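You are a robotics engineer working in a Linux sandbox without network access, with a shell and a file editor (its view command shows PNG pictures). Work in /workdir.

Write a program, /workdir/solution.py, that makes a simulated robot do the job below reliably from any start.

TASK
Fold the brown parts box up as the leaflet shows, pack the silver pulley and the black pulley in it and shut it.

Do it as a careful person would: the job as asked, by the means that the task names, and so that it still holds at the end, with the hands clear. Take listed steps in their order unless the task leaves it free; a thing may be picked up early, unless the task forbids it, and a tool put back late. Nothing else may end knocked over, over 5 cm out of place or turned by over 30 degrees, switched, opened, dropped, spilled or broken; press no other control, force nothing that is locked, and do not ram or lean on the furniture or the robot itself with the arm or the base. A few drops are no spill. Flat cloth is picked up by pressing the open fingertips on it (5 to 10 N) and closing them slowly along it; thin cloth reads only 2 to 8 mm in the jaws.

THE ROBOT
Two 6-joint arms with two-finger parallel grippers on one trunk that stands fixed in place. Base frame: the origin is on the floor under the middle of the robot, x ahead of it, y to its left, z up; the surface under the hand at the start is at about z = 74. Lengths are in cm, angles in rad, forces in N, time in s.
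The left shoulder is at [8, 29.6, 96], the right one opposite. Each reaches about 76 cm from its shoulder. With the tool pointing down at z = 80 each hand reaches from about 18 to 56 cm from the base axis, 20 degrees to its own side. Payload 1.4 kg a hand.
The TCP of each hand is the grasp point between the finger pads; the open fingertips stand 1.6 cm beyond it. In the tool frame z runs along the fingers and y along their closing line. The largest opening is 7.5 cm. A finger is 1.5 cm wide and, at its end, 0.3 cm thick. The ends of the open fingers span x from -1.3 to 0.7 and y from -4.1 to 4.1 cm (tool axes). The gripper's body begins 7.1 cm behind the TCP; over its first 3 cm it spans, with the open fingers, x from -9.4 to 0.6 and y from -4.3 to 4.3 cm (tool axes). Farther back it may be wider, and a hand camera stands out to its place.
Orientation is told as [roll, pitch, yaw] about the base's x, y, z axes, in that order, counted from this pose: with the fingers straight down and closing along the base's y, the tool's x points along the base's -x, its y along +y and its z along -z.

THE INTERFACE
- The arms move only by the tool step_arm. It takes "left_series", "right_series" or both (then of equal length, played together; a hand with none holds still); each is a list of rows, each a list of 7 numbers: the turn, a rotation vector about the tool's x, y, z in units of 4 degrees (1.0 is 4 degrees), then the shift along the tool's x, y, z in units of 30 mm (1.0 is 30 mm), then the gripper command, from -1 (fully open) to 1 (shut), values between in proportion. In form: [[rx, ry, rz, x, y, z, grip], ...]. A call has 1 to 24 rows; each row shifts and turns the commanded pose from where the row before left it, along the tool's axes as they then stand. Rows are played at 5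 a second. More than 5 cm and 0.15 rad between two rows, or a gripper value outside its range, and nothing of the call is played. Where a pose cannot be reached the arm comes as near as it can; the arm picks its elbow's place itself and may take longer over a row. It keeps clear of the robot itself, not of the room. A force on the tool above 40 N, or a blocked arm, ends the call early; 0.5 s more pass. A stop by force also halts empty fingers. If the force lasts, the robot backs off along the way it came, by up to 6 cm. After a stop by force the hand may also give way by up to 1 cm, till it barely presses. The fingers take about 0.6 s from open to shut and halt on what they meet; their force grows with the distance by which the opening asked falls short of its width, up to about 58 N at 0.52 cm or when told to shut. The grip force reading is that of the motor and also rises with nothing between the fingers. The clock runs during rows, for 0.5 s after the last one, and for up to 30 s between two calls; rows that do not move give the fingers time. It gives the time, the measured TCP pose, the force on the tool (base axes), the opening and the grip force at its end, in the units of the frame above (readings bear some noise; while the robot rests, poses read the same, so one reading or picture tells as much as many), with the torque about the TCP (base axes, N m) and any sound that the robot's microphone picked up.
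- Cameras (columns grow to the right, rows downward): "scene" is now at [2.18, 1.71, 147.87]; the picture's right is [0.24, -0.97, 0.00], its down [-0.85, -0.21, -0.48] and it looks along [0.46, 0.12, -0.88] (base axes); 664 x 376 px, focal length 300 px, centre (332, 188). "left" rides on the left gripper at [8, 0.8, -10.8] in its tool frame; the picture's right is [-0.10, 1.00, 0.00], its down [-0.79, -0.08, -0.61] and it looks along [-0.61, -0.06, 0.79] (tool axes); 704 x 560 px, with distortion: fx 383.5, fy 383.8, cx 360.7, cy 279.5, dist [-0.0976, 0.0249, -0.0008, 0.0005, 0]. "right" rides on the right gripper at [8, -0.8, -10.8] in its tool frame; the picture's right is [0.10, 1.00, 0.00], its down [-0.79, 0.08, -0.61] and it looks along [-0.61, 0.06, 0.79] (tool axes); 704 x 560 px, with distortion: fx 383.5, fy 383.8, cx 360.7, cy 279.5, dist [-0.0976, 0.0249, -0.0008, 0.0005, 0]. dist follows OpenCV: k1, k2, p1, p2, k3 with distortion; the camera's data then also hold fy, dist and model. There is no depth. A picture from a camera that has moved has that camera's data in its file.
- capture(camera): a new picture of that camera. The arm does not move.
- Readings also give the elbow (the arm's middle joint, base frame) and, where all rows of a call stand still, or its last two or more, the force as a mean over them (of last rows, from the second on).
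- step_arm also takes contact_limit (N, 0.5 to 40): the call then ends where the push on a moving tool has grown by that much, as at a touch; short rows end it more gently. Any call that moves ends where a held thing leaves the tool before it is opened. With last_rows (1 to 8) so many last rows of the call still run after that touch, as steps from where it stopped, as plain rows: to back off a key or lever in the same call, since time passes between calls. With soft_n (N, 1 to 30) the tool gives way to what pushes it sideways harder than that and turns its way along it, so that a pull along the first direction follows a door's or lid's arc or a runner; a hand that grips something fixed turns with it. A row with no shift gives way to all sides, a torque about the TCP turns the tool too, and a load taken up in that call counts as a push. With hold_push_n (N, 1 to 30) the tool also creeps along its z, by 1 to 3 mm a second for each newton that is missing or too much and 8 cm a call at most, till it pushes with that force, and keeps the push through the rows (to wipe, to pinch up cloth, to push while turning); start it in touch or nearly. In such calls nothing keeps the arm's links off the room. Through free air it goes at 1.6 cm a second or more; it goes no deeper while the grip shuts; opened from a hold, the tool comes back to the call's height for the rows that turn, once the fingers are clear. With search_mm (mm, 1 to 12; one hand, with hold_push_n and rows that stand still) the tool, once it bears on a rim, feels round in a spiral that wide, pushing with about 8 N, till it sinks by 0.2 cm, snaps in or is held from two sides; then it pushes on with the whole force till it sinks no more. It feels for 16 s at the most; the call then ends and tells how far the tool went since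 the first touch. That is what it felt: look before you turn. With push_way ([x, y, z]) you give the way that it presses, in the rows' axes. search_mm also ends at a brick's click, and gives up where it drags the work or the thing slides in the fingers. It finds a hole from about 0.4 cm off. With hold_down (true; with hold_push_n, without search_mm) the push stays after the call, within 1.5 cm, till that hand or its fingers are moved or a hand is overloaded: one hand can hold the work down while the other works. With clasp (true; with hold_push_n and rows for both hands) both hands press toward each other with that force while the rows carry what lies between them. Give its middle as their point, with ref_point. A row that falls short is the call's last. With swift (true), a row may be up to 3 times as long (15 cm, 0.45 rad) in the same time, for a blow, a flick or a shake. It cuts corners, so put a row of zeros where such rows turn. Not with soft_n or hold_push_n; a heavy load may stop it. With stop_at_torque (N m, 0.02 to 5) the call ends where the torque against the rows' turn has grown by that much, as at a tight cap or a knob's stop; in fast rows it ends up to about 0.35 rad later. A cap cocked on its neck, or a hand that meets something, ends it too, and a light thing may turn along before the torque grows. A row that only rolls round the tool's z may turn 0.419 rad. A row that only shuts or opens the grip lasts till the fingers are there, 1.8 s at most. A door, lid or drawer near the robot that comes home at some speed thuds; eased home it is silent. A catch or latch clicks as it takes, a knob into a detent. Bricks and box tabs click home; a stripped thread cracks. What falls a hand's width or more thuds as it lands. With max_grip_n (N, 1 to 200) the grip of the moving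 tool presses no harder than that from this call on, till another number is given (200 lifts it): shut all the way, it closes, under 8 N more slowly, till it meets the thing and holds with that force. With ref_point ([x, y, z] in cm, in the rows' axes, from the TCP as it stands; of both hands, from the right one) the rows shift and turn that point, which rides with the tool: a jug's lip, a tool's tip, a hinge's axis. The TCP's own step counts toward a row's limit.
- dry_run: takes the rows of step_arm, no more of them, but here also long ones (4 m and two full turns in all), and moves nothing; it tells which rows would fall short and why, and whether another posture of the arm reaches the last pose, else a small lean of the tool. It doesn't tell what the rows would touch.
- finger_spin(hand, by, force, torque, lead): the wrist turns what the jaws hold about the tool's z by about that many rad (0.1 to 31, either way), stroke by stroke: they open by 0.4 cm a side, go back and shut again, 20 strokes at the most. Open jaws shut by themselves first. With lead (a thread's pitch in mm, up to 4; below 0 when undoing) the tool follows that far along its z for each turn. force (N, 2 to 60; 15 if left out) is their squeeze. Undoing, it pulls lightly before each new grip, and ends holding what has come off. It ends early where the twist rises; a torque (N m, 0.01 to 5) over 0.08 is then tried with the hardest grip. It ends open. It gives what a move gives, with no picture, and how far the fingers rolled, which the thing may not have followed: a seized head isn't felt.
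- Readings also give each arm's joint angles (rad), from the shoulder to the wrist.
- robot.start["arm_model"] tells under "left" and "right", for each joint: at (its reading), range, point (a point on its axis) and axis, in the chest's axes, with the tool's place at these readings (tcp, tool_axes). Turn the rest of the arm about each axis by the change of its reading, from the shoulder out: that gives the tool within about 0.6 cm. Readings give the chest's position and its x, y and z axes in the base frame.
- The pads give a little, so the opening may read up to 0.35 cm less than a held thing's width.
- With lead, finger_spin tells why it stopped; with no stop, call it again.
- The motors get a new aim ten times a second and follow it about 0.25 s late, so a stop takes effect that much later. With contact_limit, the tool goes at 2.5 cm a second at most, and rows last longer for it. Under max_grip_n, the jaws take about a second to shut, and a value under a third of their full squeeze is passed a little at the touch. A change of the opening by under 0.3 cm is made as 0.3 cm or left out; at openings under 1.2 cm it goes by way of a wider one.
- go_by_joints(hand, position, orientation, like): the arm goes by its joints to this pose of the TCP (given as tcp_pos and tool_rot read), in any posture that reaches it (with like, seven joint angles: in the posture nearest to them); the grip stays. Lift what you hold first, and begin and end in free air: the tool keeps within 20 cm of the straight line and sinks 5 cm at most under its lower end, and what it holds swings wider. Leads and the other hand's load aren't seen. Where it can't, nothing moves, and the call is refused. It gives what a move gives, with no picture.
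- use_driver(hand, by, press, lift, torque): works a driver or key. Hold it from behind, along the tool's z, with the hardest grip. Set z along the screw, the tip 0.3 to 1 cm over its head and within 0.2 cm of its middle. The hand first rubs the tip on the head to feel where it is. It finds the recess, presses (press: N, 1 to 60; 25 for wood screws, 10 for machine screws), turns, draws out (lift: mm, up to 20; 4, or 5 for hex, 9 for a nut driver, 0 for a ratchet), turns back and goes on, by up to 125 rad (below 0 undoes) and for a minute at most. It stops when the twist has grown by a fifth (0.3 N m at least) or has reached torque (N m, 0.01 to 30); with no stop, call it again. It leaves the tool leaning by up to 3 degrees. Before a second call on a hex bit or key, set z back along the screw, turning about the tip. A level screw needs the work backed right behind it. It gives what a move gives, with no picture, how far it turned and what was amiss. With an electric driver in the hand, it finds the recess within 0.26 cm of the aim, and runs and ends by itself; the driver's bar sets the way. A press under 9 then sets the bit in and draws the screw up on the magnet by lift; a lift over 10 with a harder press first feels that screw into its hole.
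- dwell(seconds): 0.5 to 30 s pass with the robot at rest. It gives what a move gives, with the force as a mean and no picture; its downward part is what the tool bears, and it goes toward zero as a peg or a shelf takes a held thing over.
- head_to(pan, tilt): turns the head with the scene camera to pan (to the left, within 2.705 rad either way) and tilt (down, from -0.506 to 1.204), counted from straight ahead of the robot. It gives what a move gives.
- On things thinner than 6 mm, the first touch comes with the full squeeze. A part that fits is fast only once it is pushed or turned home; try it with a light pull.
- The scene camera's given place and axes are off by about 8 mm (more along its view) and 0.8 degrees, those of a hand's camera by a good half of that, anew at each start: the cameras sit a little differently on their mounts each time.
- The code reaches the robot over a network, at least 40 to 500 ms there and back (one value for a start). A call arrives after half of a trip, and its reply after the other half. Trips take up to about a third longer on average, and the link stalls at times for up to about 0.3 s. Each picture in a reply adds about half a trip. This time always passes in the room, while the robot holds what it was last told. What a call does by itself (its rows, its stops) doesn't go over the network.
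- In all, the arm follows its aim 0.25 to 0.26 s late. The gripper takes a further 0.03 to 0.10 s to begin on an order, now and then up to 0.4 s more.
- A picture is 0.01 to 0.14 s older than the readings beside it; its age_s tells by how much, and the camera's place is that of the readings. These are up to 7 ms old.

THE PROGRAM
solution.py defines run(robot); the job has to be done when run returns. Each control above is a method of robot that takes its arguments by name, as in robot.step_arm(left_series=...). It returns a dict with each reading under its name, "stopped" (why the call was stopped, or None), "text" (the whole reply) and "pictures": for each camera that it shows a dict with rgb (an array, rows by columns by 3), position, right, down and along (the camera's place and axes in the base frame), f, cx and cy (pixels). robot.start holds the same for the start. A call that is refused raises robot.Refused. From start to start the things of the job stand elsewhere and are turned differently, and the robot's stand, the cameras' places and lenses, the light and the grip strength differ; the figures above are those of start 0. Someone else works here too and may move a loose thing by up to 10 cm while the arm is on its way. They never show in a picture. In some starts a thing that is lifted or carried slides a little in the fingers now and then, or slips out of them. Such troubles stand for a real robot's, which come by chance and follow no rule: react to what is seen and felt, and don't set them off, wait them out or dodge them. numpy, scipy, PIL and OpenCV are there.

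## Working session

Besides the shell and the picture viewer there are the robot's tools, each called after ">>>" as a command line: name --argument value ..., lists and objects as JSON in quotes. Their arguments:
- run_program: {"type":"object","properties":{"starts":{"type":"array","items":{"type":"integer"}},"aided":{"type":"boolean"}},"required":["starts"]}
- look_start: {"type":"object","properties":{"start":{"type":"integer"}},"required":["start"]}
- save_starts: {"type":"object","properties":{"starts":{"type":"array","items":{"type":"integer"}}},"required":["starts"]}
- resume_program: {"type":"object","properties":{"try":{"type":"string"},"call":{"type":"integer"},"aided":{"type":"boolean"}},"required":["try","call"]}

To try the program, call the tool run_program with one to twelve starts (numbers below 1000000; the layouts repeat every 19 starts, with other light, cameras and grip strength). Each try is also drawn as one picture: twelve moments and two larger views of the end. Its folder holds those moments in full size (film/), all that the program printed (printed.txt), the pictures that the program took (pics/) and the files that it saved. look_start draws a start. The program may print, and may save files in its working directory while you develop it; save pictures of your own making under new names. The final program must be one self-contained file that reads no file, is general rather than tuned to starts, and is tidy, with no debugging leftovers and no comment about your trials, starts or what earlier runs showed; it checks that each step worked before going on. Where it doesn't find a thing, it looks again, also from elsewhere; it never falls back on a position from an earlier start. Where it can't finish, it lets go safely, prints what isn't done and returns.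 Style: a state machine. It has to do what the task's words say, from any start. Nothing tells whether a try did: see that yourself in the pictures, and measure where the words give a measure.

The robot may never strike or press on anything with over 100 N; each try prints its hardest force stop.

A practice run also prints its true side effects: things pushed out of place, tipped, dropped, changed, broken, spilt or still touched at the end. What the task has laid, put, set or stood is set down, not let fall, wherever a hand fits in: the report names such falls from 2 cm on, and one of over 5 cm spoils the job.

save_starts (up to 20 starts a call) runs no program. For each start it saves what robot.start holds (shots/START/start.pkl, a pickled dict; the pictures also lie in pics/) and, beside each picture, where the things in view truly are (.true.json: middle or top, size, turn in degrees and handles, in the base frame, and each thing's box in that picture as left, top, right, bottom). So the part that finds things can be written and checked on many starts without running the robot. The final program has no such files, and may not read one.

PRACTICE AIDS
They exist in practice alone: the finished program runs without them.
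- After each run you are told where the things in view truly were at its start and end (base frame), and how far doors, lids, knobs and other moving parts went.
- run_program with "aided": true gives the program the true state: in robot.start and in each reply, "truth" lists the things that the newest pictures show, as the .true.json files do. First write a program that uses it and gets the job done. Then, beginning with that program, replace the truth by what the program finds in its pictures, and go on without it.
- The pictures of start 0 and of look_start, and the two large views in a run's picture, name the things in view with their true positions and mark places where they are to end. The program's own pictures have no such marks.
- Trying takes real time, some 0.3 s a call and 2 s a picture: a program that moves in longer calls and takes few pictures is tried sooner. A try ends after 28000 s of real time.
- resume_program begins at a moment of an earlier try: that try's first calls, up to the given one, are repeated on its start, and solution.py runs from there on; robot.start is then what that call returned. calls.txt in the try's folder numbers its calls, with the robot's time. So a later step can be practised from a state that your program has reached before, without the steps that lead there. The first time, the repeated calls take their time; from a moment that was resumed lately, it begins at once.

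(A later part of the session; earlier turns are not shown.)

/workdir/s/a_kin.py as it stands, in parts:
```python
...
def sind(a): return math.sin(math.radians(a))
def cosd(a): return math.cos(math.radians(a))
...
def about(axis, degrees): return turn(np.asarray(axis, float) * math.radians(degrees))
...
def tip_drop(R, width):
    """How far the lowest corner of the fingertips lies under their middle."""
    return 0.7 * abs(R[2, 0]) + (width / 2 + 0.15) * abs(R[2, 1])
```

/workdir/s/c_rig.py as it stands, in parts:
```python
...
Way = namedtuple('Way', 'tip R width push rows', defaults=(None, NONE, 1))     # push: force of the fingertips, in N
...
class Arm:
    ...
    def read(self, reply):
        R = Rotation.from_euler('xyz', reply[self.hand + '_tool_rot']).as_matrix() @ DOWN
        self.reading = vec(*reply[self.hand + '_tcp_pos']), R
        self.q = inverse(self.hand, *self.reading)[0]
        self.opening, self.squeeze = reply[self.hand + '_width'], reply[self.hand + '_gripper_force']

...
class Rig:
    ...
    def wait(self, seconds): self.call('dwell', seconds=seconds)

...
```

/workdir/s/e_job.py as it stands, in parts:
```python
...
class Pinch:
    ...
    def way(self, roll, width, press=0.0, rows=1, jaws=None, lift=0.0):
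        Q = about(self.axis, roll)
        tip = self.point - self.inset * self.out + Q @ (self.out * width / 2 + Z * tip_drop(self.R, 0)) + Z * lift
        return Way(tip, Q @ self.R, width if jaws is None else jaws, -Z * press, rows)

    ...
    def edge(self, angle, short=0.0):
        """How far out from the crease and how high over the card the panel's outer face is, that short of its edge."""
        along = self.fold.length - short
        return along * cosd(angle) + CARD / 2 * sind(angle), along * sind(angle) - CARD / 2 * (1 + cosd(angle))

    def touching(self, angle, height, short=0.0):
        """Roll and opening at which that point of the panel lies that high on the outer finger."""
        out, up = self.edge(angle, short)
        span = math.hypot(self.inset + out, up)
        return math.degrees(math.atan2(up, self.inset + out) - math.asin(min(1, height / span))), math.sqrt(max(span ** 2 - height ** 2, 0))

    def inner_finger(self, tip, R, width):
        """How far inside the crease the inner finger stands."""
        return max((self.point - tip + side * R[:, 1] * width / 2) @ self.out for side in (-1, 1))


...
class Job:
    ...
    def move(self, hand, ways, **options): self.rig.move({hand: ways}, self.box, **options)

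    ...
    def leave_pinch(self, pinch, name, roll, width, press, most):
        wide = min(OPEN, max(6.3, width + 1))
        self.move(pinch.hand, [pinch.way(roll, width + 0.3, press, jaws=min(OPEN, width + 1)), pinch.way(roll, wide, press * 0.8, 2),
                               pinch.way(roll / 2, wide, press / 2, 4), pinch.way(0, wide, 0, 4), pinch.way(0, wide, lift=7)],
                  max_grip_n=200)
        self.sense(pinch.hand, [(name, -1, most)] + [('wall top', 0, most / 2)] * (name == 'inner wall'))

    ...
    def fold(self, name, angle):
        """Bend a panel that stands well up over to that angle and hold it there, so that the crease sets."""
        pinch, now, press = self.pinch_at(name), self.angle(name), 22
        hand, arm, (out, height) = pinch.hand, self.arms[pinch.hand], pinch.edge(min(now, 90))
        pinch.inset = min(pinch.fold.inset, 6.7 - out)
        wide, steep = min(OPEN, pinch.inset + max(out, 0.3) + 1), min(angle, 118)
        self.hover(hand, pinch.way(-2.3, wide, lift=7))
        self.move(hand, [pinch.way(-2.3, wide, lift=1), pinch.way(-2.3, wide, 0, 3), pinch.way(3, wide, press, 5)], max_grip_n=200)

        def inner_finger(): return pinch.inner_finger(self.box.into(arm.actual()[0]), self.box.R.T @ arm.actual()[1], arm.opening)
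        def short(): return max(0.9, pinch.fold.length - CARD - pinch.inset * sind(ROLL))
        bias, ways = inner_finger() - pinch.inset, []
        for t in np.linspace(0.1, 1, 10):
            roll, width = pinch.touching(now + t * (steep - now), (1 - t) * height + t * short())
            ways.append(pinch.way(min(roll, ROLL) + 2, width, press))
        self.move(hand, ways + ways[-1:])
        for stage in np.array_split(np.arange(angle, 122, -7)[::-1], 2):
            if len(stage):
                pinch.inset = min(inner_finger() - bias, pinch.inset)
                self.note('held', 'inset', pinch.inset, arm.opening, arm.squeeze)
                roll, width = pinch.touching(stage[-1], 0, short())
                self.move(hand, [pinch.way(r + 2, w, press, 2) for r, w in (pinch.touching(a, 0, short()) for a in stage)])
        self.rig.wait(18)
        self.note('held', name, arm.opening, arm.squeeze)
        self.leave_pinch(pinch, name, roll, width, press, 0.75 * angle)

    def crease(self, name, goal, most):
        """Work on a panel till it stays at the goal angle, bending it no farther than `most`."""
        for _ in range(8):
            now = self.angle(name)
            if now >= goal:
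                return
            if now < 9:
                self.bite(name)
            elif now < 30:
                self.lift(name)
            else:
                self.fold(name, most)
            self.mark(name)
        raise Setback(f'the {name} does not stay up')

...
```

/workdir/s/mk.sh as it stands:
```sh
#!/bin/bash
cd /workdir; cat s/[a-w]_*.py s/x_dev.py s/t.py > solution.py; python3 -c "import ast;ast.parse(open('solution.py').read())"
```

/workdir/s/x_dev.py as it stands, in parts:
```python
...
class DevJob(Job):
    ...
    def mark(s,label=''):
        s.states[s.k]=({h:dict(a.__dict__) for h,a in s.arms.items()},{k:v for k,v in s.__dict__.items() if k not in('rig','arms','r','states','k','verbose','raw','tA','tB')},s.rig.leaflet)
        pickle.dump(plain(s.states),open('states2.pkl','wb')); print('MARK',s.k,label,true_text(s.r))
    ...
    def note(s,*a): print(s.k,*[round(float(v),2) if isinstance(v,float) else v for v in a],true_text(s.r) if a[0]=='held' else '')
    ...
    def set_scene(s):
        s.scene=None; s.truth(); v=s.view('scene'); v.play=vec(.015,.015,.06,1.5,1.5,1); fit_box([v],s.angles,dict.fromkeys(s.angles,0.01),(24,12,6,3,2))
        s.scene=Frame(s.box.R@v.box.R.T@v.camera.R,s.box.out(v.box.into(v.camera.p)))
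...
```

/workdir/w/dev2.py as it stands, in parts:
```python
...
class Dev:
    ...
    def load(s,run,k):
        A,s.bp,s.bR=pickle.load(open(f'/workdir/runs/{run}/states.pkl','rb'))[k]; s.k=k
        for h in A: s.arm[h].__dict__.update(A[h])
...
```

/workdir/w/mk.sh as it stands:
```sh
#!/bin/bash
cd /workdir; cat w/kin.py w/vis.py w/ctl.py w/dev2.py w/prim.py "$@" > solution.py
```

```bash
cd /workdir; grep -n "def finger_apex" -A42 w/vis.py; grep -n "def calibrate" -A50 w/ctl.py | head -90; grep -n "^def \|^class \|    def " w/dev2.py
```

```text
45:def finger_apex(rgb, guess, reach=26):
46-    """Sub-pixel place of a dark fingertip that points up in a hand picture."""
47-    x0, y0 = int(guess[0]) - reach - 14, int(guess[1]) - reach
48-    cut = rgb[y0:y0 + 2 * reach + 20, x0:x0 + 2 * reach + 28, 1].astype('f4')
49-    big = cv2.resize(cv2.GaussianBlur(cut, (0, 0), 0.6), None, fx=4, fy=4, interpolation=cv2.INTER_CUBIC)
50-    dark = np.percentile(big[-40:], 12); level = np.median(big[:60]); apex = None
51-    for _ in range(2):
52-        if level < 1.5 * dark + 8: return None
53-        mask = cv2.morphologyEx((big < (dark + level) / 2).astype('u1'), cv2.MORPH_OPEN, cv2.getStructuringElement(cv2.MORPH_ELLIPSE, (13, 13)))
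54-        n, lab, st, _ = cv2.connectedComponentsWithStats(mask)
55-        if n < 2: return None
56-        ys, xs = np.nonzero(lab == 1 + np.argmax(st[1:, 4]))
57-        top = ys.min()
58-        if top < 16: return None
59-        near = ys < top + 12
60-        if np.ptp(xs[near]) > 60: return None
61-        apex = np.array([xs[near].mean(), np.percentile(ys[near], 5)])
62-        ax = int(apex[0]); level = np.median(big[top - 16:top - 8, max(ax - 16, 0):ax + 16]); dark = np.median(big[top + 12:top + 24, max(ax - 4, 0):ax + 4])
63-    return (apex + 0.5) / 4 - 0.5 + [x0, y0]
64-
65-NAMES = list(PANELS)
66-def in_polygon(poly, pts):
67-    x, y = pts[..., 0], pts[..., 1]; inside = np.zeros(x.shape, bool)
68-    for (x0, y0), (x1, y1) in zip(poly, poly[1:] + poly[:1]):
69-        if y0 != y1: inside ^= ((y0 > y) != (y1 > y)) & (x < x0 + (y - y0) * (x1 - x0) / (y1 - y0))
70-    return inside
71-def _cut_edges(gap=0.4):
72-    rows = []
73-    loops = [(i, PANELS[n][3]) for i, n in enumerate(NAMES)] + [(0, SLOT), (0, _mirror(SLOT))]
74-    for k, (i, poly) in enumerate(loops):
75-        for a, b in zip(np.array(poly), np.roll(poly, -1, 0)):
76-            L = np.linalg.norm(b - a)
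77-            if L < 0.35: continue
78-            n = np.array([b[1] - a[1], a[0] - b[0]]) / L; m = max(1, int(L / gap))
79-            for t in (np.arange(m) + 0.5) / m:
80-                p = a + t * (b - a)
81-                if k >= len(NAMES) or not any(in_polygon(PANELS[o][3], p + 0.03 * n) for o in NAMES): rows.append([*p, 0, *n, 0, i])
82-    rows = np.array(rows)
83-    return rows[:, :3], rows[:, 3:6], rows[:, 6].astype(int)
84-EDGE_P, EDGE_N, EDGE_OF = _cut_edges()
85-def panel_frames(angles):
86-    Rs, ts = [np.eye(3)], [np.array([0, 0, CARD / 2])]
87-    for n in NAMES[1:]:
55:    def calibrate(self, views):
56-        """views: (joint readings, camera axes, camera place) as measured on the blank."""
57-        def misfit(v):
58-            out = [v[:6] / [0.05, 0.015, 0.015, 0.04, 0.04, 0.03], v[6:9] / 3.0, v[9:] / 0.008]
59-            for q, Rc, pc in views:
60-                p, R, _ = fk(self.side, q + v[:6])
61-                out += [(pc + Rc @ self.apex - p - R @ APEX - v[6:9]) / 0.08, rotvec(Rc @ (R @ turn(v[9:]) @ self.mount_R).T) / 0.003]
62-            return np.concatenate(out)
63-        fit = least_squares(misfit, np.zeros(12), loss='soft_l1', f_scale=2.0); v = fit.x
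64-        self.offset, self.shift = v[:6], v[6:9]
65-        self.cam_R = turn(v[9:]) @ self.mount_R; self.cam_t = APEX - self.cam_R @ self.apex
66-        self.goal = self.actual(ik(self.side, *self.aim)[0])
67-        return float(np.sqrt(np.mean(fit.fun[12:] ** 2)))
5:def notes(r): return ' | '.join(l for l in r['text'].split('\n') if not l.startswith(STD))
7:def tru(r):
15:def trus(r):
17:def truebox(r):
25:def ori(yaw,pitch=0,roll=0): return Rz(d2r(yaw))@Ry(d2r(pitch))@Rx(d2r(roll))@R0
26:def rx(a): return Rx(d2r(a))
27:def ry(a): return Ry(d2r(a))
28:def rz(a): return Rz(d2r(a))
29:def V(*a): return np.array(a,float)
30:class Dev:
31:    def __init__(s,robot):
34:    def restore(s,blob):
36:    def snap(s):
38:    def load(s,run,k):
41:    def rebox(s): s.bp,s.bR=truebox(s.r)
42:    def tip(s,h): return s.bR.T@(s.arm[h].actual()[0]-s.bp)
43:    def rows(s,h,wps,step,astep):
57:    def go(s,h,wps,step=3.0,astep=0.11,say='',quiet=False,**kw):
74:    def jump(s,h,p,R,quiet=False):
81:    def cap(s,c):
85:    def dwell(s,t):
87:    def calib(s,h,poses):
98:def low(R,w):
```

```bash
cd /workdir; sed -n 85,97p w/dev2.py; grep -n "calib" -B3 -A10 runs/036*/solution.py | tail -50; cat runs/036*/printed.txt | head -20; sed -n '/^def run/,$p' runs/042*/solution.py; head -12 runs/042*/printed.txt | cut -c1-200;  python3 - <<'E'
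import pickle,glob
for r in ('035','036'):
    print(r,list(pickle.load(open(glob.glob(f'/workdir/runs/{r}*/states.pkl')[0],'rb'))))
E
```

```text
    def dwell(s,t):
        s.r=r=s.robot.dwell(seconds=t); s.k+=1; print(s.k,'dwell',t,trus(r)); s.snap()
    def calib(s,h,poses):
        a=s.arm[h]; views=[]
        for i,(p,R) in enumerate(poses):
            s.go(h,[(p,R,7.5 if not hasattr(a,'apex') else 0),(p,R)],quiet=True); pic=s.cap(h)
            if not hasattr(a,'apex'): print('tips',a.set_fingertips(pic,s.r[h+'_width']))
            Rw,pw=a.camera(pic); Rc,tc,n,e,cov=fit_flat(pic,Rw.T@s.bR,Rw.T@(s.bp-pw))
            if n>60:
                Rt=s.bR@Rc.T; views.append((a.joints_at(pic),Rt,s.bp-Rt@tc))
                if hasattr(a,'apex'): rms=a.calibrate(views)
            else: print('weak view',n)
        print(h,'calibrated',len(views),rms,np.degrees(a.offset),a.shift); s.snap()
207-        depth = np.linalg.lstsq(np.c_[-r[0], r[1]], [0, 2 * half, 0], rcond=None)[0]
208-        self.apex = depth @ rays / 2; self.cam_t = APEX - self.cam_R @ self.apex
209-        return True
210:    def calibrate(self, views):
211-        """views: (joint readings, camera axes, camera place) as measured on the blank."""
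212-        def misfit(v):
213-            out = [v[:6] / [0.05, 0.015, 0.015, 0.04, 0.04, 0.03], v[6:9] / 3.0, v[9:] / 0.008]
214-            for q, Rc, pc in views:
215-                p, R, _ = fk(self.side, q + v[:6])
216-                out += [(pc + Rc @ self.apex - p - R @ APEX - v[6:9]) / 0.08, rotvec(Rc @ (R @ turn(v[9:]) @ self.mount_R).T) / 0.003]
217-            return np.concatenate(out)
218-        fit = least_squares(misfit, np.zeros(12), loss='soft_l1', f_scale=2.0); v = fit.x
219-        self.offset, self.shift = v[:6], v[6:9]
220-        self.cam_R = turn(v[9:]) @ self.mount_R; self.cam_t = APEX - self.cam_R @ self.apex
--
306-        return r['pictures'][c]
307-    def dwell(s,t):
308-        s.r=r=s.robot.dwell(seconds=t); s.k+=1; print(s.k,'dwell',t,trus(r)); s.snap()
309:    def calib(s,h,poses):
310-        a=s.arm[h]; views=[]
311-        for i,(p,R) in enumerate(poses):
312-            s.go(h,[(p,R,7.5 if not hasattr(a,'apex') else 0),(p,R)],quiet=True); pic=s.cap(h)
313-            if not hasattr(a,'apex'): print('tips',a.set_fingertips(pic,s.r[h+'_width']))
314-            Rw,pw=a.camera(pic); Rc,tc,n,e,cov=fit_flat(pic,Rw.T@s.bR,Rw.T@(s.bp-pw))
315-            if n>60:
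316-                Rt=s.bR@Rc.T; views.append((a.joints_at(pic),Rt,s.bp-Rt@tc))
317:                if hasattr(a,'apex'): rms=a.calibrate(views)
318-            else: print('weak view',n)
319:        print(h,'calibrated',len(views),rms,np.degrees(a.offset),a.shift); s.snap()
320-def low(R,w):
321-    return min((R@V(x,y,0))[2] for x in(-.71,.7) for y in(-w/2-.15,w/2+.15))
322-def low(R,w):
323-    return min((R@V(x,y,0))[2] for x in(-.71,.7) for y in(-w/2-.15,w/2+.15))
324-Z=V(0,0,1)
325-class Crease:
326-    def __init__(s,c,u,L,flip,pitch=0,a=None):
327-        s.c=V(*c,0); s.u=V(*u,0); s.L=L; s.a=a; s.ax=np.cross(s.u,Z)
328-        s.R=ori(math.degrees(math.atan2(u[1],u[0]))-90+180*flip,pitch); s.dz=-low(s.R,0)
329-    def pose(s,rho,w):
39 r shut 6.40 to [ 9.14 -4.    0.47] err [-0.01 -0.17 -0.56] [ 0.5  1.6 -0.2] F [ -0.4  -0.1 -20.5] w6.6 g7.5 RS=20 B(34.1,3.3,74.1,-20.0,0)
40 r rolled 5.00 to [ 8.39 -4.    1.85] err [-0.14 -0.35 -0.58] [-0.5  2.9 -0.3] F [ -1.2   0.6 -19.3] w5.0 g0.0 RS=72 B(34.0,3.4,74.1,-20.0,0)
41 dwell 12 RS=72 B(34.0,3.4,74.1,-20.0,0)
42 r off to [ 9.83 -4.    7.3 ] err [-0.03 -0.22 -0.34] [-0.5 -0.5  0.2] F [-0.5 -0.1  1.2] w6.8 g0.1 RS=41 B(33.9,3.4,74.2,-20.0,0)
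44 r shut 5.61 to [ 8.75 -4.    0.45] err [-0.16 -0.05 -0.55] [0.4 2.2 0.1] F [ -0.    0.  -20.8] w5.7 g0.1 RS=48 B(33.9,3.4,74.1,-20.0,0)
45 r rolled 4.68 to [ 8.15 -4.    1.11] err [-0.19 -0.2  -0.57] [-0.2  2.7 -0.2] F [ -0.6   0.3 -19.6] w4.6 g0.2 RS=79 B(33.9,3.4,74.1,-20.0,0)
46 r closing 3.19 to [ 7.21 -4.    1.27] err [-0.04 -0.24 -0.51] [-0.1  2.4 -0.1] F [ -1.5   0.3 -19.4] w3.1 g0.1 RS=112 B(33.9,3.4,74.1,-20.0,0)
47 r end 2.27 to [ 6.86 -4.    0.98] err [ 0.09 -0.11 -0.41] [ 0.1  1.5 -0. ] F [ -1.6   0.  -20. ] w2.2 g0.1 RS=124 B(33.9,3.4,74.1,-20.0,0)
48 dwell 20 RS=124 B(33.9,3.4,74.1,-20.0,0)
49 r off to [ 9.1 -4.   7.3] err [-0.15 -0.24 -0.29] [-0.5 -0.4 -0. ] F [-0.3 -0.2  1.1] w6.3 g0.1 RS=74 B(33.8,3.5,74.2,-20.0,0)
def run(robot):
    j=DevJob(robot,'040',110); j.sense(); j.verbose=True
    j.fold('left side',150); j.mark()
    j.bite('right wing'); j.mark()
    j.lift('right wing'); j.mark()
    j.fold('right wing',165); j.mark()
111 pinch left side left [-9.15  4.    0.3 ] 12.0 
  112 r to [ -8.08 -52.81  25.84] err [ 0.27  0.1  -0.06] [ 0.  -0.3  0. ] w1.5 g0.0 LS=42 RS=71 RFE=76 B(39.8,11.2,74.2,-3.0,0)
  113 l to [-9.11  4.    7.29] err [0.08 0.19 0.04] [ 0.4 -0.3 -0.2] w7.5 g0.1 LS=42 RS=71 RFE=76 B(39.8,11.2,74.2,-3.0,0)
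  115 l to [-6.73  4.    1.56] err [-0.66  0.53 -0.14] [ 1.3  0.6 -1.4] w3.7 g0.1 LS=116 RS=71 RFE=76 B(39.8,11.3,74.1,-3.0,0)
115 inset 3.2 2.27 
  116 l to [-6.64  4.    1.18] err [-0.69  0.49 -0.08] [ 1.3  1.5 -1.6] w2.0 g1.9 LS=136 RS=71 LFE=-3 RFE=76 LBE=-3 B(39.8,11.3,74.1,-3.0,0)
116 inset 2.52 1.85 
  117 l to [-7.01  4.    0.87] err [-0.89  0.55 -0.01] [ 1.1  2.2 -1.4] w1.3 g3.7 LS=137 RS=71 LFE=-6 RFE=76 LBE=-6 B(39.8,11.3,74.1,-3.0,0)
118 held left side LS=137 RS=71 LFE=-6 RFE=76 LBE=-6 B(39.8,11.3,74.1,-3.0,0)
  119 l to [-9.78  4.    7.45] err [-0.27 -0.02 -0.25] [-0.3  0.4 -0.3] w6.3 g0.0 LS=81 RS=71 RFE=76 B(40.0,11.1,74.2,-3.0,0)
MARK 120  LS=81 RS=71 RFE=76 B(40.0,11.1,74.2,-3.0,0)
120 pinch right wing left [ 8.68 23.3   0.3 ] 0.0 
035 [38, 39, 40, 41, 42, 43, 44, 45, 46]
036 [38, 39, 40, 41, 42, 43, 44, 45, 46, 47, 48, 49, 50]
```

```bash
cd /workdir; python3 - <<'E'
s=open('s/e_job.py').read()
a=s.index("        for stage in np.array_split"); b=s.index("    def crease(self")
s=s[:a]+'''        if angle > steep:
            pinch.inset = min(inner_finger() - bias, pinch.inset)
            self.note('held', 'inset', pinch.inset, arm.opening, arm.squeeze)
            roll, width = pinch.touching(128, 0, short())
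            self.move(hand, [pinch.way(roll + 2, width, press, 3)])
            self.move(hand, [pinch.bear(a, short(), roll - (a - 128) * 0.7, width, press + (a - 128) / 2) for a in (133, 138, 143, 148, 148)])
        self.rig.wait(18)
        self.note('held', name, arm.opening, arm.squeeze)
        if angle > steep:
            self.move(hand, [pinch.way(roll + 2, width, press, 4)])
        self.leave_pinch(pinch, name, roll, width, press, 0.75 * angle)

'''+s[b:]
s=s.replace('''    def inner_finger(self, tip''','''    def bear(self, angle, short, roll, width, press):
        """The outer finger alone bears on the panel, which is bent well over."""
        (out, up), Q = self.edge(angle, short), about(self.axis, roll)
        tip = self.point + self.out * out + Z * up + Q @ (Z * tip_drop(self.R, 0) - self.out * width / 2)
        return Way(tip, Q @ self.R, width, -press * (Z * cosd(15) + self.out * sind(15)), 2)

    def inner_finger(self, tip''')
open('s/e_job.py','w').write(s)
E
cat > s/t.py <<'E'
def run(robot):
    j=DevJob(robot,'040',101); j.set_scene(); j.verbose=True
    j.fold('left side',150); j.mark()
    j.fold('right side',150); j.mark()
    j.verbose=False
    j.crease('flap',60,150)
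E
sh s/mk.sh
```

```text
(no output)
```

>>> resume_program --try "040_start6" --call 101 --aided true

```text
start 6: the program ran to its end; ended at 451 s after 67 calls; force stops 0; side effects: none; picture: runs/070_start6/film.png
truly, at the start (base frame, cm): brown parts box middle [34.8, 3.3, 74.1], turned -19.0 degrees; silver pulley middle [51.8, -10.0, 75.3], turned 134.0 degrees; brown parts box inside top [34.9, 3.5, 74.3], turned -19.0 degrees; black pulley middle [29.3, -18.9, 75.3], turned 109.0 degrees; brown parts box left back ear middle [27.6, 16.4, 74.1], turned to 0.0 degrees (shut 90.0, open 0.0); brown parts box back wall middle [38.1, 12.9, 74.1], turned to -0.0 degrees (shut 90.0, open 0.0); brown parts box left side middle [24.3, 6.9, 74.1], turned to 0.0 degrees (shut 90.0, open 0.0); brown parts box left lid wing middle [31.7, 25.5, 74.1], turned to 0.0 degrees (shut 90.0, open 0.0); brown parts box lid middle [41.2, 22.0, 74.1], turned to 0.0 degrees (shut 90.0, open 0.0); brown parts box inner wall middle [30.1, -10.5, 74.1], turned to 0.0 degrees (shut 90.0, open 0.0); brown parts box right back ear middle [48.6, 9.3, 74.1], turned to 0.0 degrees (shut 90.0, open 0.0); brown parts box left front ear middle [21.0, -2.8, 74.1], turned to 0.0 degrees (shut 90.0, open 0.0); brown parts box wall top middle [30.8, -8.4, 74.1], turned to 0.0 degrees (shut 90.0, open 0.0); brown parts box front wall middle [31.6, -6.3, 74.1], turned to -0.0 degrees (shut 90.0, open 0.0); brown parts box right side middle [45.3, -0.3, 74.1], turned to 0.0 degrees (shut 90.0, open 0.0); brown parts box right lid wing middle [50.9, 19.0, 74.1], turned to 0.0 degrees (shut 90.0, open 0.0)
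truly, at the end (base frame, cm): brown parts box middle [38.7, 10.2, 74.2], turned -3.0 degrees; silver pulley middle [51.8, -10.0, 75.3], turned 134.0 degrees; brown parts box inside top [38.8, 10.3, 74.3], turned -3.0 degrees; black pulley middle [29.3, -18.9, 75.3], turned 109.0 degrees; brown parts box lid flap middle [40.3, 37.9, 75.6], turned to 75.9 degrees (shut 90.0, open 0.0); brown parts box lid middle [39.9, 29.9, 74.1], turned to 0.0 degrees (shut 90.0, open 0.0); brown parts box left lid wing middle [29.7, 30.7, 74.2], turned to 0.1 degrees (shut 90.0, open 0.0); brown parts box right lid wing middle [50.0, 29.5, 74.2], turned to 0.1 degrees (shut 90.0, open 0.0); brown parts box back wall middle [39.3, 20.3, 74.2], turned to -0.0 degrees (shut 90.0, open 0.0); brown parts box left back ear middle [29.5, 20.8, 76.0], turned to 0.1 degrees (shut 90.0, open 0.0); brown parts box right back ear middle [49.6, 19.6, 75.7], turned to 0.0 degrees (shut 90.0, open 0.0); brown parts box left side middle [28.9, 10.7, 76.0], turned to 69.5 degrees (shut 90.0, open 0.0); brown parts box right side middle [49.1, 9.6, 75.7], turned to 52.9 degrees (shut 90.0, open 0.0); brown parts box front wall middle [38.2, 0.1, 74.2], turned to 0.0 degrees (shut 90.0, open 0.0); brown parts box right front ear middle [48.5, -0.6, 75.7], turned to -0.0 degrees (shut 90.0, open 0.0); brown parts box wall top middle [38.0, -2.2, 74.2], turned to -0.0 degrees (shut 90.0, open 0.0)
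truly, parts that move: brown parts box left back ear turns from 90 (shut) to 0 (open) degrees: 0 at the start, 0 to 0.1 on the way, 0.1 at the end; brown parts box back wall turns from 90 (shut) to 0 (open) degrees: -0 at the start, -0 to 0.1 on the way, -0 at the end; brown parts box left side turns from 90 (shut) to 0 (open) degrees: 0 at the start, 0 to 126 on the way, 69.5 at the end; brown parts box left lid wing turns from 90 (shut) to 0 (open) degrees: 0 at the start, 0 to 0.1 on the way, 0.1 at the end; brown parts box lid turns from 90 (shut) to 0 (open) degrees: 0 at the start, -0.1 to 0 on the way, 0 at the end; brown parts box inner wall turns from 90 (shut) to 0 (open) degrees: 0 at the start, 0 to 0 on the way, -0 at the end; brown parts box right back ear turns from 90 (shut) to 0 (open) degrees: 0 at the start, 0 to 0 on the way, 0 at the end; brown parts box left front ear turns from 90 (shut) to 0 (open) degrees: 0 at the start, 0 to 0 on the way, 0 at the end
] w2.8 g0.2 LS=126 RS=76 B(40.2,11.2,74.1,-3.0,0)
  113 l to [-8.81  4.    7.45] err [-0.16  0.03 -0.24] [-0.4  0.4 -0.2] w6.3 g0.0 LS=70 RS=76 B(40.2,11.2,74.2,-3.0,0)
  see 115 left [-0.36  0.35 -0.25] 329/0.44 457/0.75 LS=68
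MARK 115  LS=70 RS=76 B(40.2,11.2,74.2,-3.0,0)
115 pinch right side left [9.15 4.   0.3 ] 0.0 
  116 l to [7.74 4.   7.16] err [-6.11  0.94  2.79] [-4.2 -1.2 53.7] w7.1 g0.1 LS=70 RS=76 B(40.2,11.2,74.2,-3.0,0)
  117 l to [7.74 4.   7.16] err [-0.1   0.17  0.02] [-0.1 -0.1  0.6] w7.1 g0.0 LS=70 RS=76 B(40.2,11.2,74.2,-3.0,0)
  see 119 left [-0.1   0.03 -0.13] 444/0.39 400/0.69
  120 l to [7.74 4.   0.49] err [-0.27  0.08 -0.31] [-0.8  1.3 -0.1] w7.1 g0.0 LS=70 RS=76 B(40.2,11.2,74.1,-3.0,0)
  121 l to [6.01 4.   1.69] err [-0.36  0.3  -0.1 ] [0.6 1.3 0.1] w4.5 g0.0 LS=70 RS=118 B(40.2,11.2,74.1,-3.0,0)
121 held inset 5.0 4.54 0.0 LS=70 RS=118 B(40.2,11.2,74.1,-3.0,0)
  122 l to [5.74 4.   1.52] err [-0.33  0.23 -0.09] [ 0.6  1.1 -0.1] w3.8 g0.1 LS=70 RS=127 B(40.2,11.2,74.1,-3.0,0)
  123 l to [4.81 4.   1.15] err [-0.09  0.17 -0.2 ] [ 0.4 -0.3 -0.4] w3.9 g0.1 LS=70 RS=129 B(39.3,11.2,74.1,-3.0,0)
124 held right side 3.89 0.2 LS=70 RS=129 B(39.2,11.2,74.1,-3.0,0)
  125 l to [5.74 4.   1.52] err [-1.09  0.34 -0.1 ] [1.5 2.5 0.1] w3.9 g0.0 LS=70 RS=127 B(39.2,11.2,74.1,-3.0,0)
  126 l to [7.3 4.  7.3] err [-0.14  0.09 -0.46] [ 0.5  0.5 -0.3] w6.3 g0.0 LS=70 RS=53 B(38.7,11.3,74.2,-3.0,0)
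  see 128 left [-0.02  0.14 -0.08] 422/0.41 442/0.69 RS=55
MARK 128  LS=70 RS=53 B(38.7,11.3,74.2,-3.0,0)
128 pinch flap left [-3.   27.34  0.3 ] 0.0 
134 held flap 1.11 LS=70 RS=53 FL=5 B(38.7,11.2,74.2,-3.0,0)
  see 137 left [-0.22  0.35 -0.47] 217/0.74 549/0.72 FL=4
MARK 137 flap LS=70 RS=53 FL=5 B(38.7,10.9,74.2,-3.0,0)
137 pinch flap left [-3.   27.34  0.3 ] 0.0 
144 held flap 2.71 LS=70 RS=53 FL=46 B(38.7,10.9,74.2,-3.0,0)
  see 147 left [-0.2   0.33 -0.5 ] 219/0.74 549/0.72 FL=21
MARK 147 flap LS=70 RS=53 FL=22 B(38.7,10.5,74.2,-3.0,0)
147 pinch flap left [-3.   27.34  0.3 ] 0.0 
153 held flap LS=70 RS=53 FL=93 B(38.7,10.3,74.2,-3.0,0)
  see 156 left [-0.2   0.33 -0.51] 315/0.42 598/0.64 FL=52
MARK 156 flap LS=70 RS=53 FL=54 B(38.7,10.2,74.2,-3.0,0)
156 pinch flap left [-3.   27.34  0.3 ] 0.0 
161 held inset 4.63 4.05 0.1 LS=70 RS=53 FL=116 B(38.7,10.3,74.2,-3.0,0)
164 held flap 3.74 0.0 LS=70 RS=53 FL=128 B(38.7,10.3,74.2,-3.0,0)
  see 168 left [-0.18  0.4  -0.47] 328/0.39 567/0.65 FL=73
MARK 168 flap LS=70 RS=53 FL=76 B(38.7,10.2,74.2,-3.0,0)
```

```bash
cd /workdir; grep -h -E "held|MARK" runs/05[01]*/printed.txt | sed -e 's/B(.*//' | cut -c1-110 | head -24; sed -n 1,14p runs/070*/printed.txt | cut -c1-170; grep -h -B6 -A3 "S=14[0-9]" runs/023*/printed.txt | cut -c1-190 | head -24
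```

```text
129 held left front ear LS=112 RFE=76 
MARK 133 left front ear LS=81 RFE=76 
142 held right back ear LS=81 RS=71 RFE=76 RBE=140 
MARK 146 right back ear LS=81 RS=71 RFE=76 RBE=83 
154 held left back ear LS=76 RS=71 RFE=76 LBE=136 RBE=83 
MARK 158 left back ear LS=75 RS=71 RFE=76 LBE=81 RBE=83 
166 held hem 2.81 LS=75 RS=72 RFE=75 LBE=80 RBE=83 WT=6 IW=30 
MARK 169 hem LS=75 RS=76 RFE=76 LBE=80 RBE=83 IW=10 
176 held hem 2.73 LS=75 RS=76 RFE=76 LBE=80 RBE=83 WT=4 IW=46 
MARK 179 hem LS=75 RS=76 RFE=76 LBE=80 RBE=83 IW=22 
185 held hem LS=75 RS=76 RFE=76 LBE=80 RBE=82 WT=10 IW=59 
MARK 188 hem LS=75 RS=76 RFE=76 LBE=80 RBE=82 IW=32 
194 held hem LS=75 RS=76 RFE=76 LBE=80 RBE=82 WT=12 IW=83 
MARK 197 hem LS=75 RS=76 RFE=76 LBE=80 RBE=82 IW=48 
202 held inset 2.87 3.57 0.0 LS=75 RS=76 RFE=76 LBE=80 RBE=82 WT=10 IW=102 
203 held inset 2.62 2.42 1.5 LS=75 RS=76 RFE=76 LBE=80 RBE=82 WT=8 IW=123 
205 held hem 1.83 0.1 LS=75 RS=76 RFE=76 LBE=80 RBE=82 WT=7 IW=138 
MARK 208 hem LS=75 RS=76 RFE=76 LBE=80 RBE=82 IW=82 
213 held inset 3.17 3.72 0.0 LS=75 RS=76 RFE=76 LBE=80 RBE=82 WT=4 IW=110 
214 held inset 3.03 2.71 0.0 LS=75 RS=76 RFE=76 LBE=80 RBE=82 WT=6 IW=126 
216 held hem 2.06 0.0 LS=75 RS=76 RFE=76 LBE=80 RBE=82 WT=6 IW=140 
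MARK 219 hem LS=75 RS=76 RFE=76 LBE=80 RBE=82 IW=84 
224 held inset 3.19 3.59 0.1 LS=75 RS=76 RFE=76 LBE=80 RBE=82 WT=5 IW=112 
225 held inset 3.06 2.6 0.1 LS=75 RS=76 RFE=76 LBE=80 RBE=82 WT=6 IW=129 
103 pinch left side left [-9.15  4.    0.3 ] 12.0 
  104 l to [-9.21  4.    7.29] err [0.07 0.   0.11] [-0.4 -0.3 -0.2] w7.5 g0.0 LS=42 RS=76 B(39.9,11.2,74.2,-3.0,0)
  see 106 left [-0.23  0.38 -0.3 ] 335/0.47 511/0.62
  107 l to [-9.19  4.    0.64] err [-0.13  0.46 -0.28] [ 1.7 -1.1 -1.9] w7.4 g0.0 LS=42 RS=76 B(39.9,11.2,74.1,-3.0,0)
  108 l to [-6.8   4.    1.54] err [-0.46  0.28  0.11] [ 0.2 -0.2 -1.1] w3.6 g0.1 LS=115 RS=76 B(39.8,11.3,74.1,-3.0,0)
108 held inset 3.49 3.65 0.1 LS=115 RS=76 B(39.8,11.3,74.1,-3.0,0)
  109 l to [-6.61  4.    1.34] err [-0.46  0.26  0.19] [ 0.6  0.5 -0.9] w2.9 g0.0 LS=126 RS=76 B(39.8,11.3,74.1,-3.0,0)
  110 l to [-5.91  4.    1.04] err [-1.3   0.28  0.17] [ 0.2  3.4 -0.4] w2.8 g0.1 LS=120 RS=76 B(39.9,11.3,74.1,-3.0,0)
111 held left side 2.83 0.1 LS=120 RS=76 B(40.0,11.2,74.1,-3.0,0)
  112 l to [-6.61  4.    1.34] err [-0.2   0.26  0.13] [ 0.8 -0.5 -1.2] w2.8 g0.2 LS=126 RS=76 B(40.2,11.2,74.1,-3.0,0)
  113 l to [-8.81  4.    7.45] err [-0.16  0.03 -0.24] [-0.4  0.4 -0.2] w6.3 g0.0 LS=70 RS=76 B(40.2,11.2,74.2,-3.0,0)
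  see 115 left [-0.36  0.35 -0.25] 329/0.44 457/0.75 LS=68
MARK 115  LS=70 RS=76 B(40.2,11.2,74.2,-3.0,0)
115 pinch right side left [9.15 4.   0.3 ] 0.0 
92 r 130 to [ 8.51 -3.    0.92] err [-0.1  -0.18 -0.18] [-0.3  1.3  0. ] F [-0.3  0.4 -2.3] w0.2 g24.4 RS=128 B(31.9,1.8,74.1,-15.0,0)
93 dwell 30 RS=128 B(31.9,1.8,74.1,-15.0,0)
94 dwell 30 RS=128 B(31.9,1.8,74.1,-15.0,0)
95 dwell 30 RS=128 B(31.9,1.8,74.1,-15.0,0)
96 dwell 30 RS=128 B(31.9,1.8,74.1,-15.0,0)
97 r open to [ 8.91 -3.    7.15] err [-0.27 -0.03 -0.47] [-0.5 -0.   0.1] F [-0.  -0.2  1.4] w5.0 g0.0 RS=76 B(31.8,1.8,74.2,-15.0,0)
99 r 145 to [ 8.33 -3.    0.72] err [-0.1  -0.07  0.11] [ 0.3  1.6 -0.2] F [ 0.3  0.8 -2.4] w0.3 g26.7 RS=140 RFE=-5 RBE=-5 B(31.4,1.7,74.1,-14.0,0)
100 r open to [ 8.91 -3.    7.15] err [-0.08 -0.29 -0.51] [-0.5  0.1 -0.1] F [-0.4 -0.   2. ] w5.0 g0.0 RS=80 RFE=-1 RBE=-1 B(31.3,1.6,74.2,-13.0,0)
102 r 145 to [ 8.33 -3.    0.72] err [-0.04 -0.17  0.07] [-0.1  1.2 -0.3] F [ 0.3  1.  -2.8] w0.3 g22.9 RS=141 RFE=-15 RBE=-15 B(31.0,1.6,74.1,-12.0,0)
103 dwell 30 RS=142 RFE=-18 RBE=-18 B(31.0,1.6,74.1,-12.0,0)
104 r open to [ 8.91 -3.    7.15] err [-0.18 -0.18 -0.33] [-0.5 -0.   0.5] F [-0.2 -0.1  1.1] w5.0 g0.1 RS=85 RFE=-7 RBE=-7 B(30.9,1.5,74.2,-12.0,0)
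```

```bash
cd /workdir; python3 - <<'E'
s=open('s/e_job.py').read()
a=s.index("        if angle > steep:\n            pinch.inset"); b=s.index("    def crease(self")
s=s[:a]+'''        for stage in np.array_split(np.arange(angle, 122, -5)[::-1], 3):
            if len(stage):
                pinch.inset = min(inner_finger() - bias, pinch.inset)
                self.note('held', 'inset', pinch.inset, arm.opening, arm.squeeze)
                roll, width = pinch.touching(stage[-1], 0, short())
                self.move(hand, [pinch.way(r + 2, w, press, 2) for r, w in (pinch.touching(a, 0, short()) for a in stage)])
        self.rig.wait(18)
        self.note('held', name, arm.opening, arm.squeeze)
        self.leave_pinch(pinch, name, roll, width, press, 0.75 * angle)

'''+s[b:]
a=s.index("    def bear("); b=s.index("    def inner_finger(self, tip")
s=s[:a]+s[b:]
open('s/e_job.py','w').write(s)
E
cat > s/t.py <<'E'
def run(robot):
    j=DevJob(robot,'070',168); j.verbose=True
    j.fold('flap',172); j.mark()
    j.fold('left side',160); j.mark()
    j.fold('right side',160); j.mark()
E
sh s/mk.sh; sed -n 1,3p runs/070*/printed.txt >/dev/null
```

```text
(no output)
```

>>> resume_program --try "070_start6" --call 168 --aided true

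```text
start 6: the program ran to its end; ended at 582 s after 38 calls; force stops 0; side effects: none; picture: runs/071_start6/film.png
truly, at the start (base frame, cm): brown parts box middle [34.8, 3.3, 74.1], turned -19.0 degrees; silver pulley middle [51.8, -10.0, 75.3], turned 134.0 degrees; brown parts box inside top [34.9, 3.5, 74.3], turned -19.0 degrees; black pulley middle [29.3, -18.9, 75.3], turned 109.0 degrees; brown parts box left back ear middle [27.6, 16.4, 74.1], turned to 0.0 degrees (shut 90.0, open 0.0); brown parts box back wall middle [38.1, 12.9, 74.1], turned to -0.0 degrees (shut 90.0, open 0.0); brown parts box left side middle [24.3, 6.9, 74.1], turned to 0.0 degrees (shut 90.0, open 0.0); brown parts box left lid wing middle [31.7, 25.5, 74.1], turned to 0.0 degrees (shut 90.0, open 0.0); brown parts box lid middle [41.2, 22.0, 74.1], turned to 0.0 degrees (shut 90.0, open 0.0); brown parts box inner wall middle [30.1, -10.5, 74.1], turned to 0.0 degrees (shut 90.0, open 0.0); brown parts box right back ear middle [48.6, 9.3, 74.1], turned to 0.0 degrees (shut 90.0, open 0.0); brown parts box left front ear middle [21.0, -2.8, 74.1], turned to 0.0 degrees (shut 90.0, open 0.0); brown parts box wall top middle [30.8, -8.4, 74.1], turned to 0.0 degrees (shut 90.0, open 0.0); brown parts box front wall middle [31.6, -6.3, 74.1], turned to -0.0 degrees (shut 90.0, open 0.0); brown parts box right side middle [45.3, -0.3, 74.1], turned to 0.0 degrees (shut 90.0, open 0.0); brown parts box right lid wing middle [50.9, 19.0, 74.1], turned to 0.0 degrees (shut 90.0, open 0.0)
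truly, at the end (base frame, cm): brown parts box middle [40.4, 9.2, 74.2], turned -4.0 degrees; silver pulley middle [51.8, -10.0, 75.3], turned 134.0 degrees; brown parts box inside top [40.4, 9.4, 74.3], turned -4.0 degrees; black pulley middle [29.3, -18.9, 75.3], turned 109.0 degrees; brown parts box right side middle [50.1, 8.6, 76.0], turned to 74.9 degrees (shut 90.0, open 0.0); brown parts box right back ear middle [50.7, 18.6, 76.0], turned to -0.0 degrees (shut 90.0, open 0.0); brown parts box back wall middle [41.1, 19.3, 74.2], turned to 0.0 degrees (shut 90.0, open 0.0); brown parts box right front ear middle [49.4, -1.7, 76.0], turned to -0.1 degrees (shut 90.0, open 0.0); brown parts box right lid wing middle [51.9, 28.5, 74.2], turned to 0.1 degrees (shut 90.0, open 0.0); brown parts box front wall middle [39.8, -0.9, 74.2], turned to 0.1 degrees (shut 90.0, open 0.0); brown parts box lid middle [41.7, 28.9, 74.2], turned to -0.0 degrees (shut 90.0, open 0.0); brown parts box left side middle [31.0, 9.8, 76.1], turned to 81.5 degrees (shut 90.0, open 0.0); brown parts box left back ear middle [31.7, 19.9, 76.1], turned to -0.0 degrees (shut 90.0, open 0.0); brown parts box wall top middle [39.6, -3.2, 74.2], turned to -0.0 degrees (shut 90.0, open 0.0); leaflet middle [71.7, 10.3, 87.3], turned -97.0 degrees; brown parts box inner wall middle [39.5, -5.4, 74.2], turned to -0.0 degrees (shut 90.0, open 0.0)
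truly, parts that move: brown parts box left back ear turns from 90 (shut) to 0 (open) degrees: 0 at the start, -8.3 to 0.1 on the way, -0 at the end; brown parts box back wall turns from 90 (shut) to 0 (open) degrees: -0 at the start, -0 to 0.1 on the way, 0 at the end; brown parts box left side turns from 90 (shut) to 0 (open) degrees: 0 at the start, 0 to 138.2 on the way, 81.5 at the end; brown parts box left lid wing turns from 90 (shut) to 0 (open) degrees: 0 at the start, 0 to 0.1 on the way, 0.1 at the end; brown parts box lid turns from 90 (shut) to 0 (open) degrees: 0 at the start, -0.1 to 0 on the way, -0 at the end; brown parts box inner wall turns from 90 (shut) to 0 (open) degrees: 0 at the start, 0 to 0 on the way, -0 at the end; brown parts box right back ear turns from 90 (shut) to 0 (open) degrees: 0 at the start, 0 to 0 on the way, -0 at the end; brown parts box left front ear turns from 90 (shut) to 0 (open) degrees: 0 at the start, -8.3 to 0 on the way, -0 at the end
7,10.2,74.1,-3.0,0)
  186 l to [-5.46  4.    1.6 ] err [-0.36  0.53  0.06] [ 0.7  0.3 -1.2] w3.4 g0.0 LS=134 RS=53 B(38.7,10.2,74.1,-3.0,0)
186 held inset 4.78 3.42 0.0 LS=134 RS=53 B(38.7,10.2,74.1,-3.0,0)
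   NOTE 187 stopped in row 6 (left hand): the held thing left the tool; the commanded pose is now the measured one
  187 l to [-5.31  4.    1.3 ] err [-1.95  0.22  1.36] [-0.5  5.8 -0. ] w2.8 g1.3 LS=108 RS=53 B(39.4,9.9,74.1,-4.0,0)
  188 l to [-5.31  4.    1.3 ] err [-1.02  0.5   0.08] [ 0.9  2.2 -1.4] w2.6 g0.0 LS=126 RS=53 B(39.5,10.0,74.1,-4.0,0)
188 held inset 3.97 2.65 0.0 LS=126 RS=53 B(39.5,10.0,74.1,-4.0,0)
  189 l to [-5.8  4.   1. ] err [-0.69  0.5   0.08] [ 1.2  1.6 -1.1] w1.8 g5.6 LS=138 RS=53 LFE=-7 LBE=-7 B(39.5,10.0,74.1,-4.0,0)
190 held left side 1.78 4.5 LS=138 RS=53 LFE=-8 LBE=-8 B(39.5,9.9,74.1,-4.0,0)
  191 l to [-8.33  4.    7.56] err [ 0.48  0.21 -1.45] [ 0.7 -3.1 -0.7] w6.3 g0.1 LS=82 RS=53 FL=100 B(40.3,9.2,74.2,-4.0,0)
  see 193 left [-0.74  0.35 -0.05] 338/0.47 411/0.58 LS=85 BAD LS 85 true 82 BAD FL 105 true 100
MARK 193  LS=82 RS=53 FL=100 B(40.3,9.2,74.2,-4.0,0)
193 pinch right side left [9.15 4.   0.3 ] 0.0 
  194 l to [8.79 4.   7.15] err [-4.83  1.27  2.31] [-7.  -3.9 49.2] w7.5 g0.1 LS=82 RS=53 B(40.3,9.2,74.2,-4.0,0)
  195 l to [8.79 4.   7.15] err [ 0.62  0.01 -0.14] [ 1.1 -3.4  0.1] w7.5 g0.1 LS=82 RS=53 B(40.3,9.2,74.2,-4.0,0)
  see 197 left [-0.06  0.06 -0.08] 418/0.42 357/0.64
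  198 l to [8.79 4.   0.5 ] err [ 0.78  0.17 -0.34] [ 0.1 -1.1 -0.4] w7.4 g0.0 LS=82 RS=53 B(40.3,9.2,74.1,-4.0,0)
  199 l to [6.61 4.   1.52] err [ 1.09  0.3  -0.07] [ 1.2 -2.4  0.3] w3.9 g0.1 LS=82 RS=100 B(40.3,9.2,74.1,-4.0,0)
199 held inset 3.77 3.93 0.1 LS=82 RS=100 B(40.3,9.2,74.1,-4.0,0)
  200 l to [6.39 4.   1.2 ] err [1.1  0.27 0.01] [ 1.3 -3.   0.2] w2.7 g0.0 LS=82 RS=118 B(40.4,9.2,74.1,-4.0,0)
200 held inset 3.45 2.73 0.0 LS=82 RS=118 B(40.4,9.2,74.1,-4.0,0)
  201 l to [6.44 4.   0.9 ] err [ 0.97  0.26 -0.09] [ 1.9 -3.9  0. ] w1.7 g0.1 LS=82 RS=130 B(40.4,9.2,74.1,-4.0,0)
201 held inset 3.2 1.74 0.1 LS=82 RS=130 B(40.4,9.2,74.1,-4.0,0)
  202 l to [6.54 4.   0.69] err [ 1.03  0.26 -0.14] [ 2.1 -3.4  0. ] w1.4 g0.1 LS=82 RS=129 B(40.4,9.2,74.1,-4.0,0)
203 held right side 1.36 0.2 LS=82 RS=129 B(40.4,9.2,74.1,-4.0,0)
  204 l to [9.1 4.  7.3] err [ 0.53  0.37 -0.47] [ 1.7 -3.2 -0.7] w6.3 g0.1 LS=82 RS=75 B(40.4,9.2,74.2,-4.0,0)
  see 206 left [ 0.07 -0.05 -0.07] 395/0.39 361/0.60 RS=77
MARK 206  LS=82 RS=75 B(40.4,9.2,74.2,-4.0,0)
```

```bash
cd /workdir; cut -c1-170 runs/071*/printed.txt | head -26
```

```text
168 pinch flap left [-3.   27.34  0.3 ] 0.0 
  169 l to [-3.   25.87  7.16] err [0.05 0.15 0.14] [ 0.2 -0.1 -0.1] w7.1 g0.0 LS=70 RS=53 FL=76 B(38.7,10.2,74.2,-3.0,0)
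  see 171 left [-0.17  0.32 -0.51] 341/0.37 569/0.65
  172 l to [-3.   25.86  0.48] err [ 0.13  0.24 -0.13] [-1.8  0.  -0.2] w7.0 g0.1 LS=70 RS=53 FL=76 B(38.7,10.2,74.2,-3.0,0)
  173 l to [-3.   24.32  1.32] err [0.15 0.18 0.07] [-1.5 -0.2 -0.1] w4.3 g0.0 LS=70 RS=53 FL=115 B(38.8,10.2,74.2,-3.0,0)
173 held inset 5.0 4.35 0.0 LS=70 RS=53 FL=115 B(38.8,10.2,74.2,-3.0,0)
  174 l to [-3.   23.97  1.04] err [0.14 0.32 0.19] [ 0.8 -0.2 -0. ] w3.6 g0.0 LS=70 RS=53 FL=131 B(38.8,10.2,74.2,-3.0,0)
174 held inset 4.96 3.65 0.0 LS=70 RS=53 FL=131 B(38.8,10.2,74.2,-3.0,0)
  175 l to [-3.   23.83  0.79] err [0.13 0.35 0.16] [ 0.6 -0.1 -0.2] w3.0 g0.1 LS=70 RS=53 FL=150 B(38.8,10.2,74.2,-3.0,0)
175 held inset 4.83 2.98 0.1 LS=70 RS=53 FL=150 B(38.8,10.2,74.2,-3.0,0)
  176 l to [-3.   23.81  0.5 ] err [0.14 0.3  0.1 ] [ 0.5 -0.3 -0.3] w2.6 g0.0 LS=70 RS=53 FL=167 B(38.8,10.2,74.2,-3.0,0)
177 held flap 2.67 0.0 LS=70 RS=53 FL=167 B(38.8,10.2,74.2,-3.0,0)
  178 l to [-3.   25.66  7.3 ] err [-0.21  0.21 -0.22] [0.5 0.5 0. ] w6.3 g0.1 LS=70 RS=53 FL=100 B(38.8,10.2,74.2,-3.0,0)
  see 180 left [-0.21  0.31 -0.45] 240/0.48 547/0.60 FL=105 BAD FL 105 true 100
MARK 180  LS=70 RS=53 FL=100 B(38.8,10.2,74.2,-3.0,0)
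180 pinch left side left [-9.15  4.    0.3 ] 22.0 
  181 l to [-7.84  4.    7.41] err [0.14 0.42 0.26] [ 0.3 -0.5  0.1] w7.4 g0.1 LS=70 RS=53 FL=100 B(38.8,10.2,74.2,-3.0,0)
  see 183 left [-0.34  0.24 -0.33] 369/0.41 541/0.64 BAD FL 105 true 100
  184 l to [-7.82  4.    0.75] err [-0.13  0.65 -0.2 ] [ 1.7 -1.3 -1.2] w7.4 g0.1 LS=70 RS=53 B(38.8,10.2,74.1,-3.0,0)
  185 l to [-5.85  4.    1.9 ] err [-0.27  0.57  0.03] [ 0.7 -0.4 -1.4] w4.5 g0.1 LS=120 RS=53 B(38.7,10.2,74.1,-3.0,0)
185 held inset 4.95 4.51 0.1 LS=120 RS=53 B(38.7,10.2,74.1,-3.0,0)
  186 l to [-5.46  4.    1.6 ] err [-0.36  0.53  0.06] [ 0.7  0.3 -1.2] w3.4 g0.0 LS=134 RS=53 B(38.7,10.2,74.1,-3.0,0)
186 held inset 4.78 3.42 0.0 LS=134 RS=53 B(38.7,10.2,74.1,-3.0,0)
   NOTE 187 stopped in row 6 (left hand): the held thing left the tool; the commanded pose is now the measured one
  187 l to [-5.31  4.    1.3 ] err [-1.95  0.22  1.36] [-0.5  5.8 -0. ] w2.8 g1.3 LS=108 RS=53 B(39.4,9.9,74.1,-4.0,0)
  188 l to [-5.31  4.    1.3 ] err [-1.02  0.5   0.08] [ 0.9  2.2 -1.4] w2.6 g0.0 LS=126 RS=53 B(39.5,10.0,74.1,-4.0,0)
```

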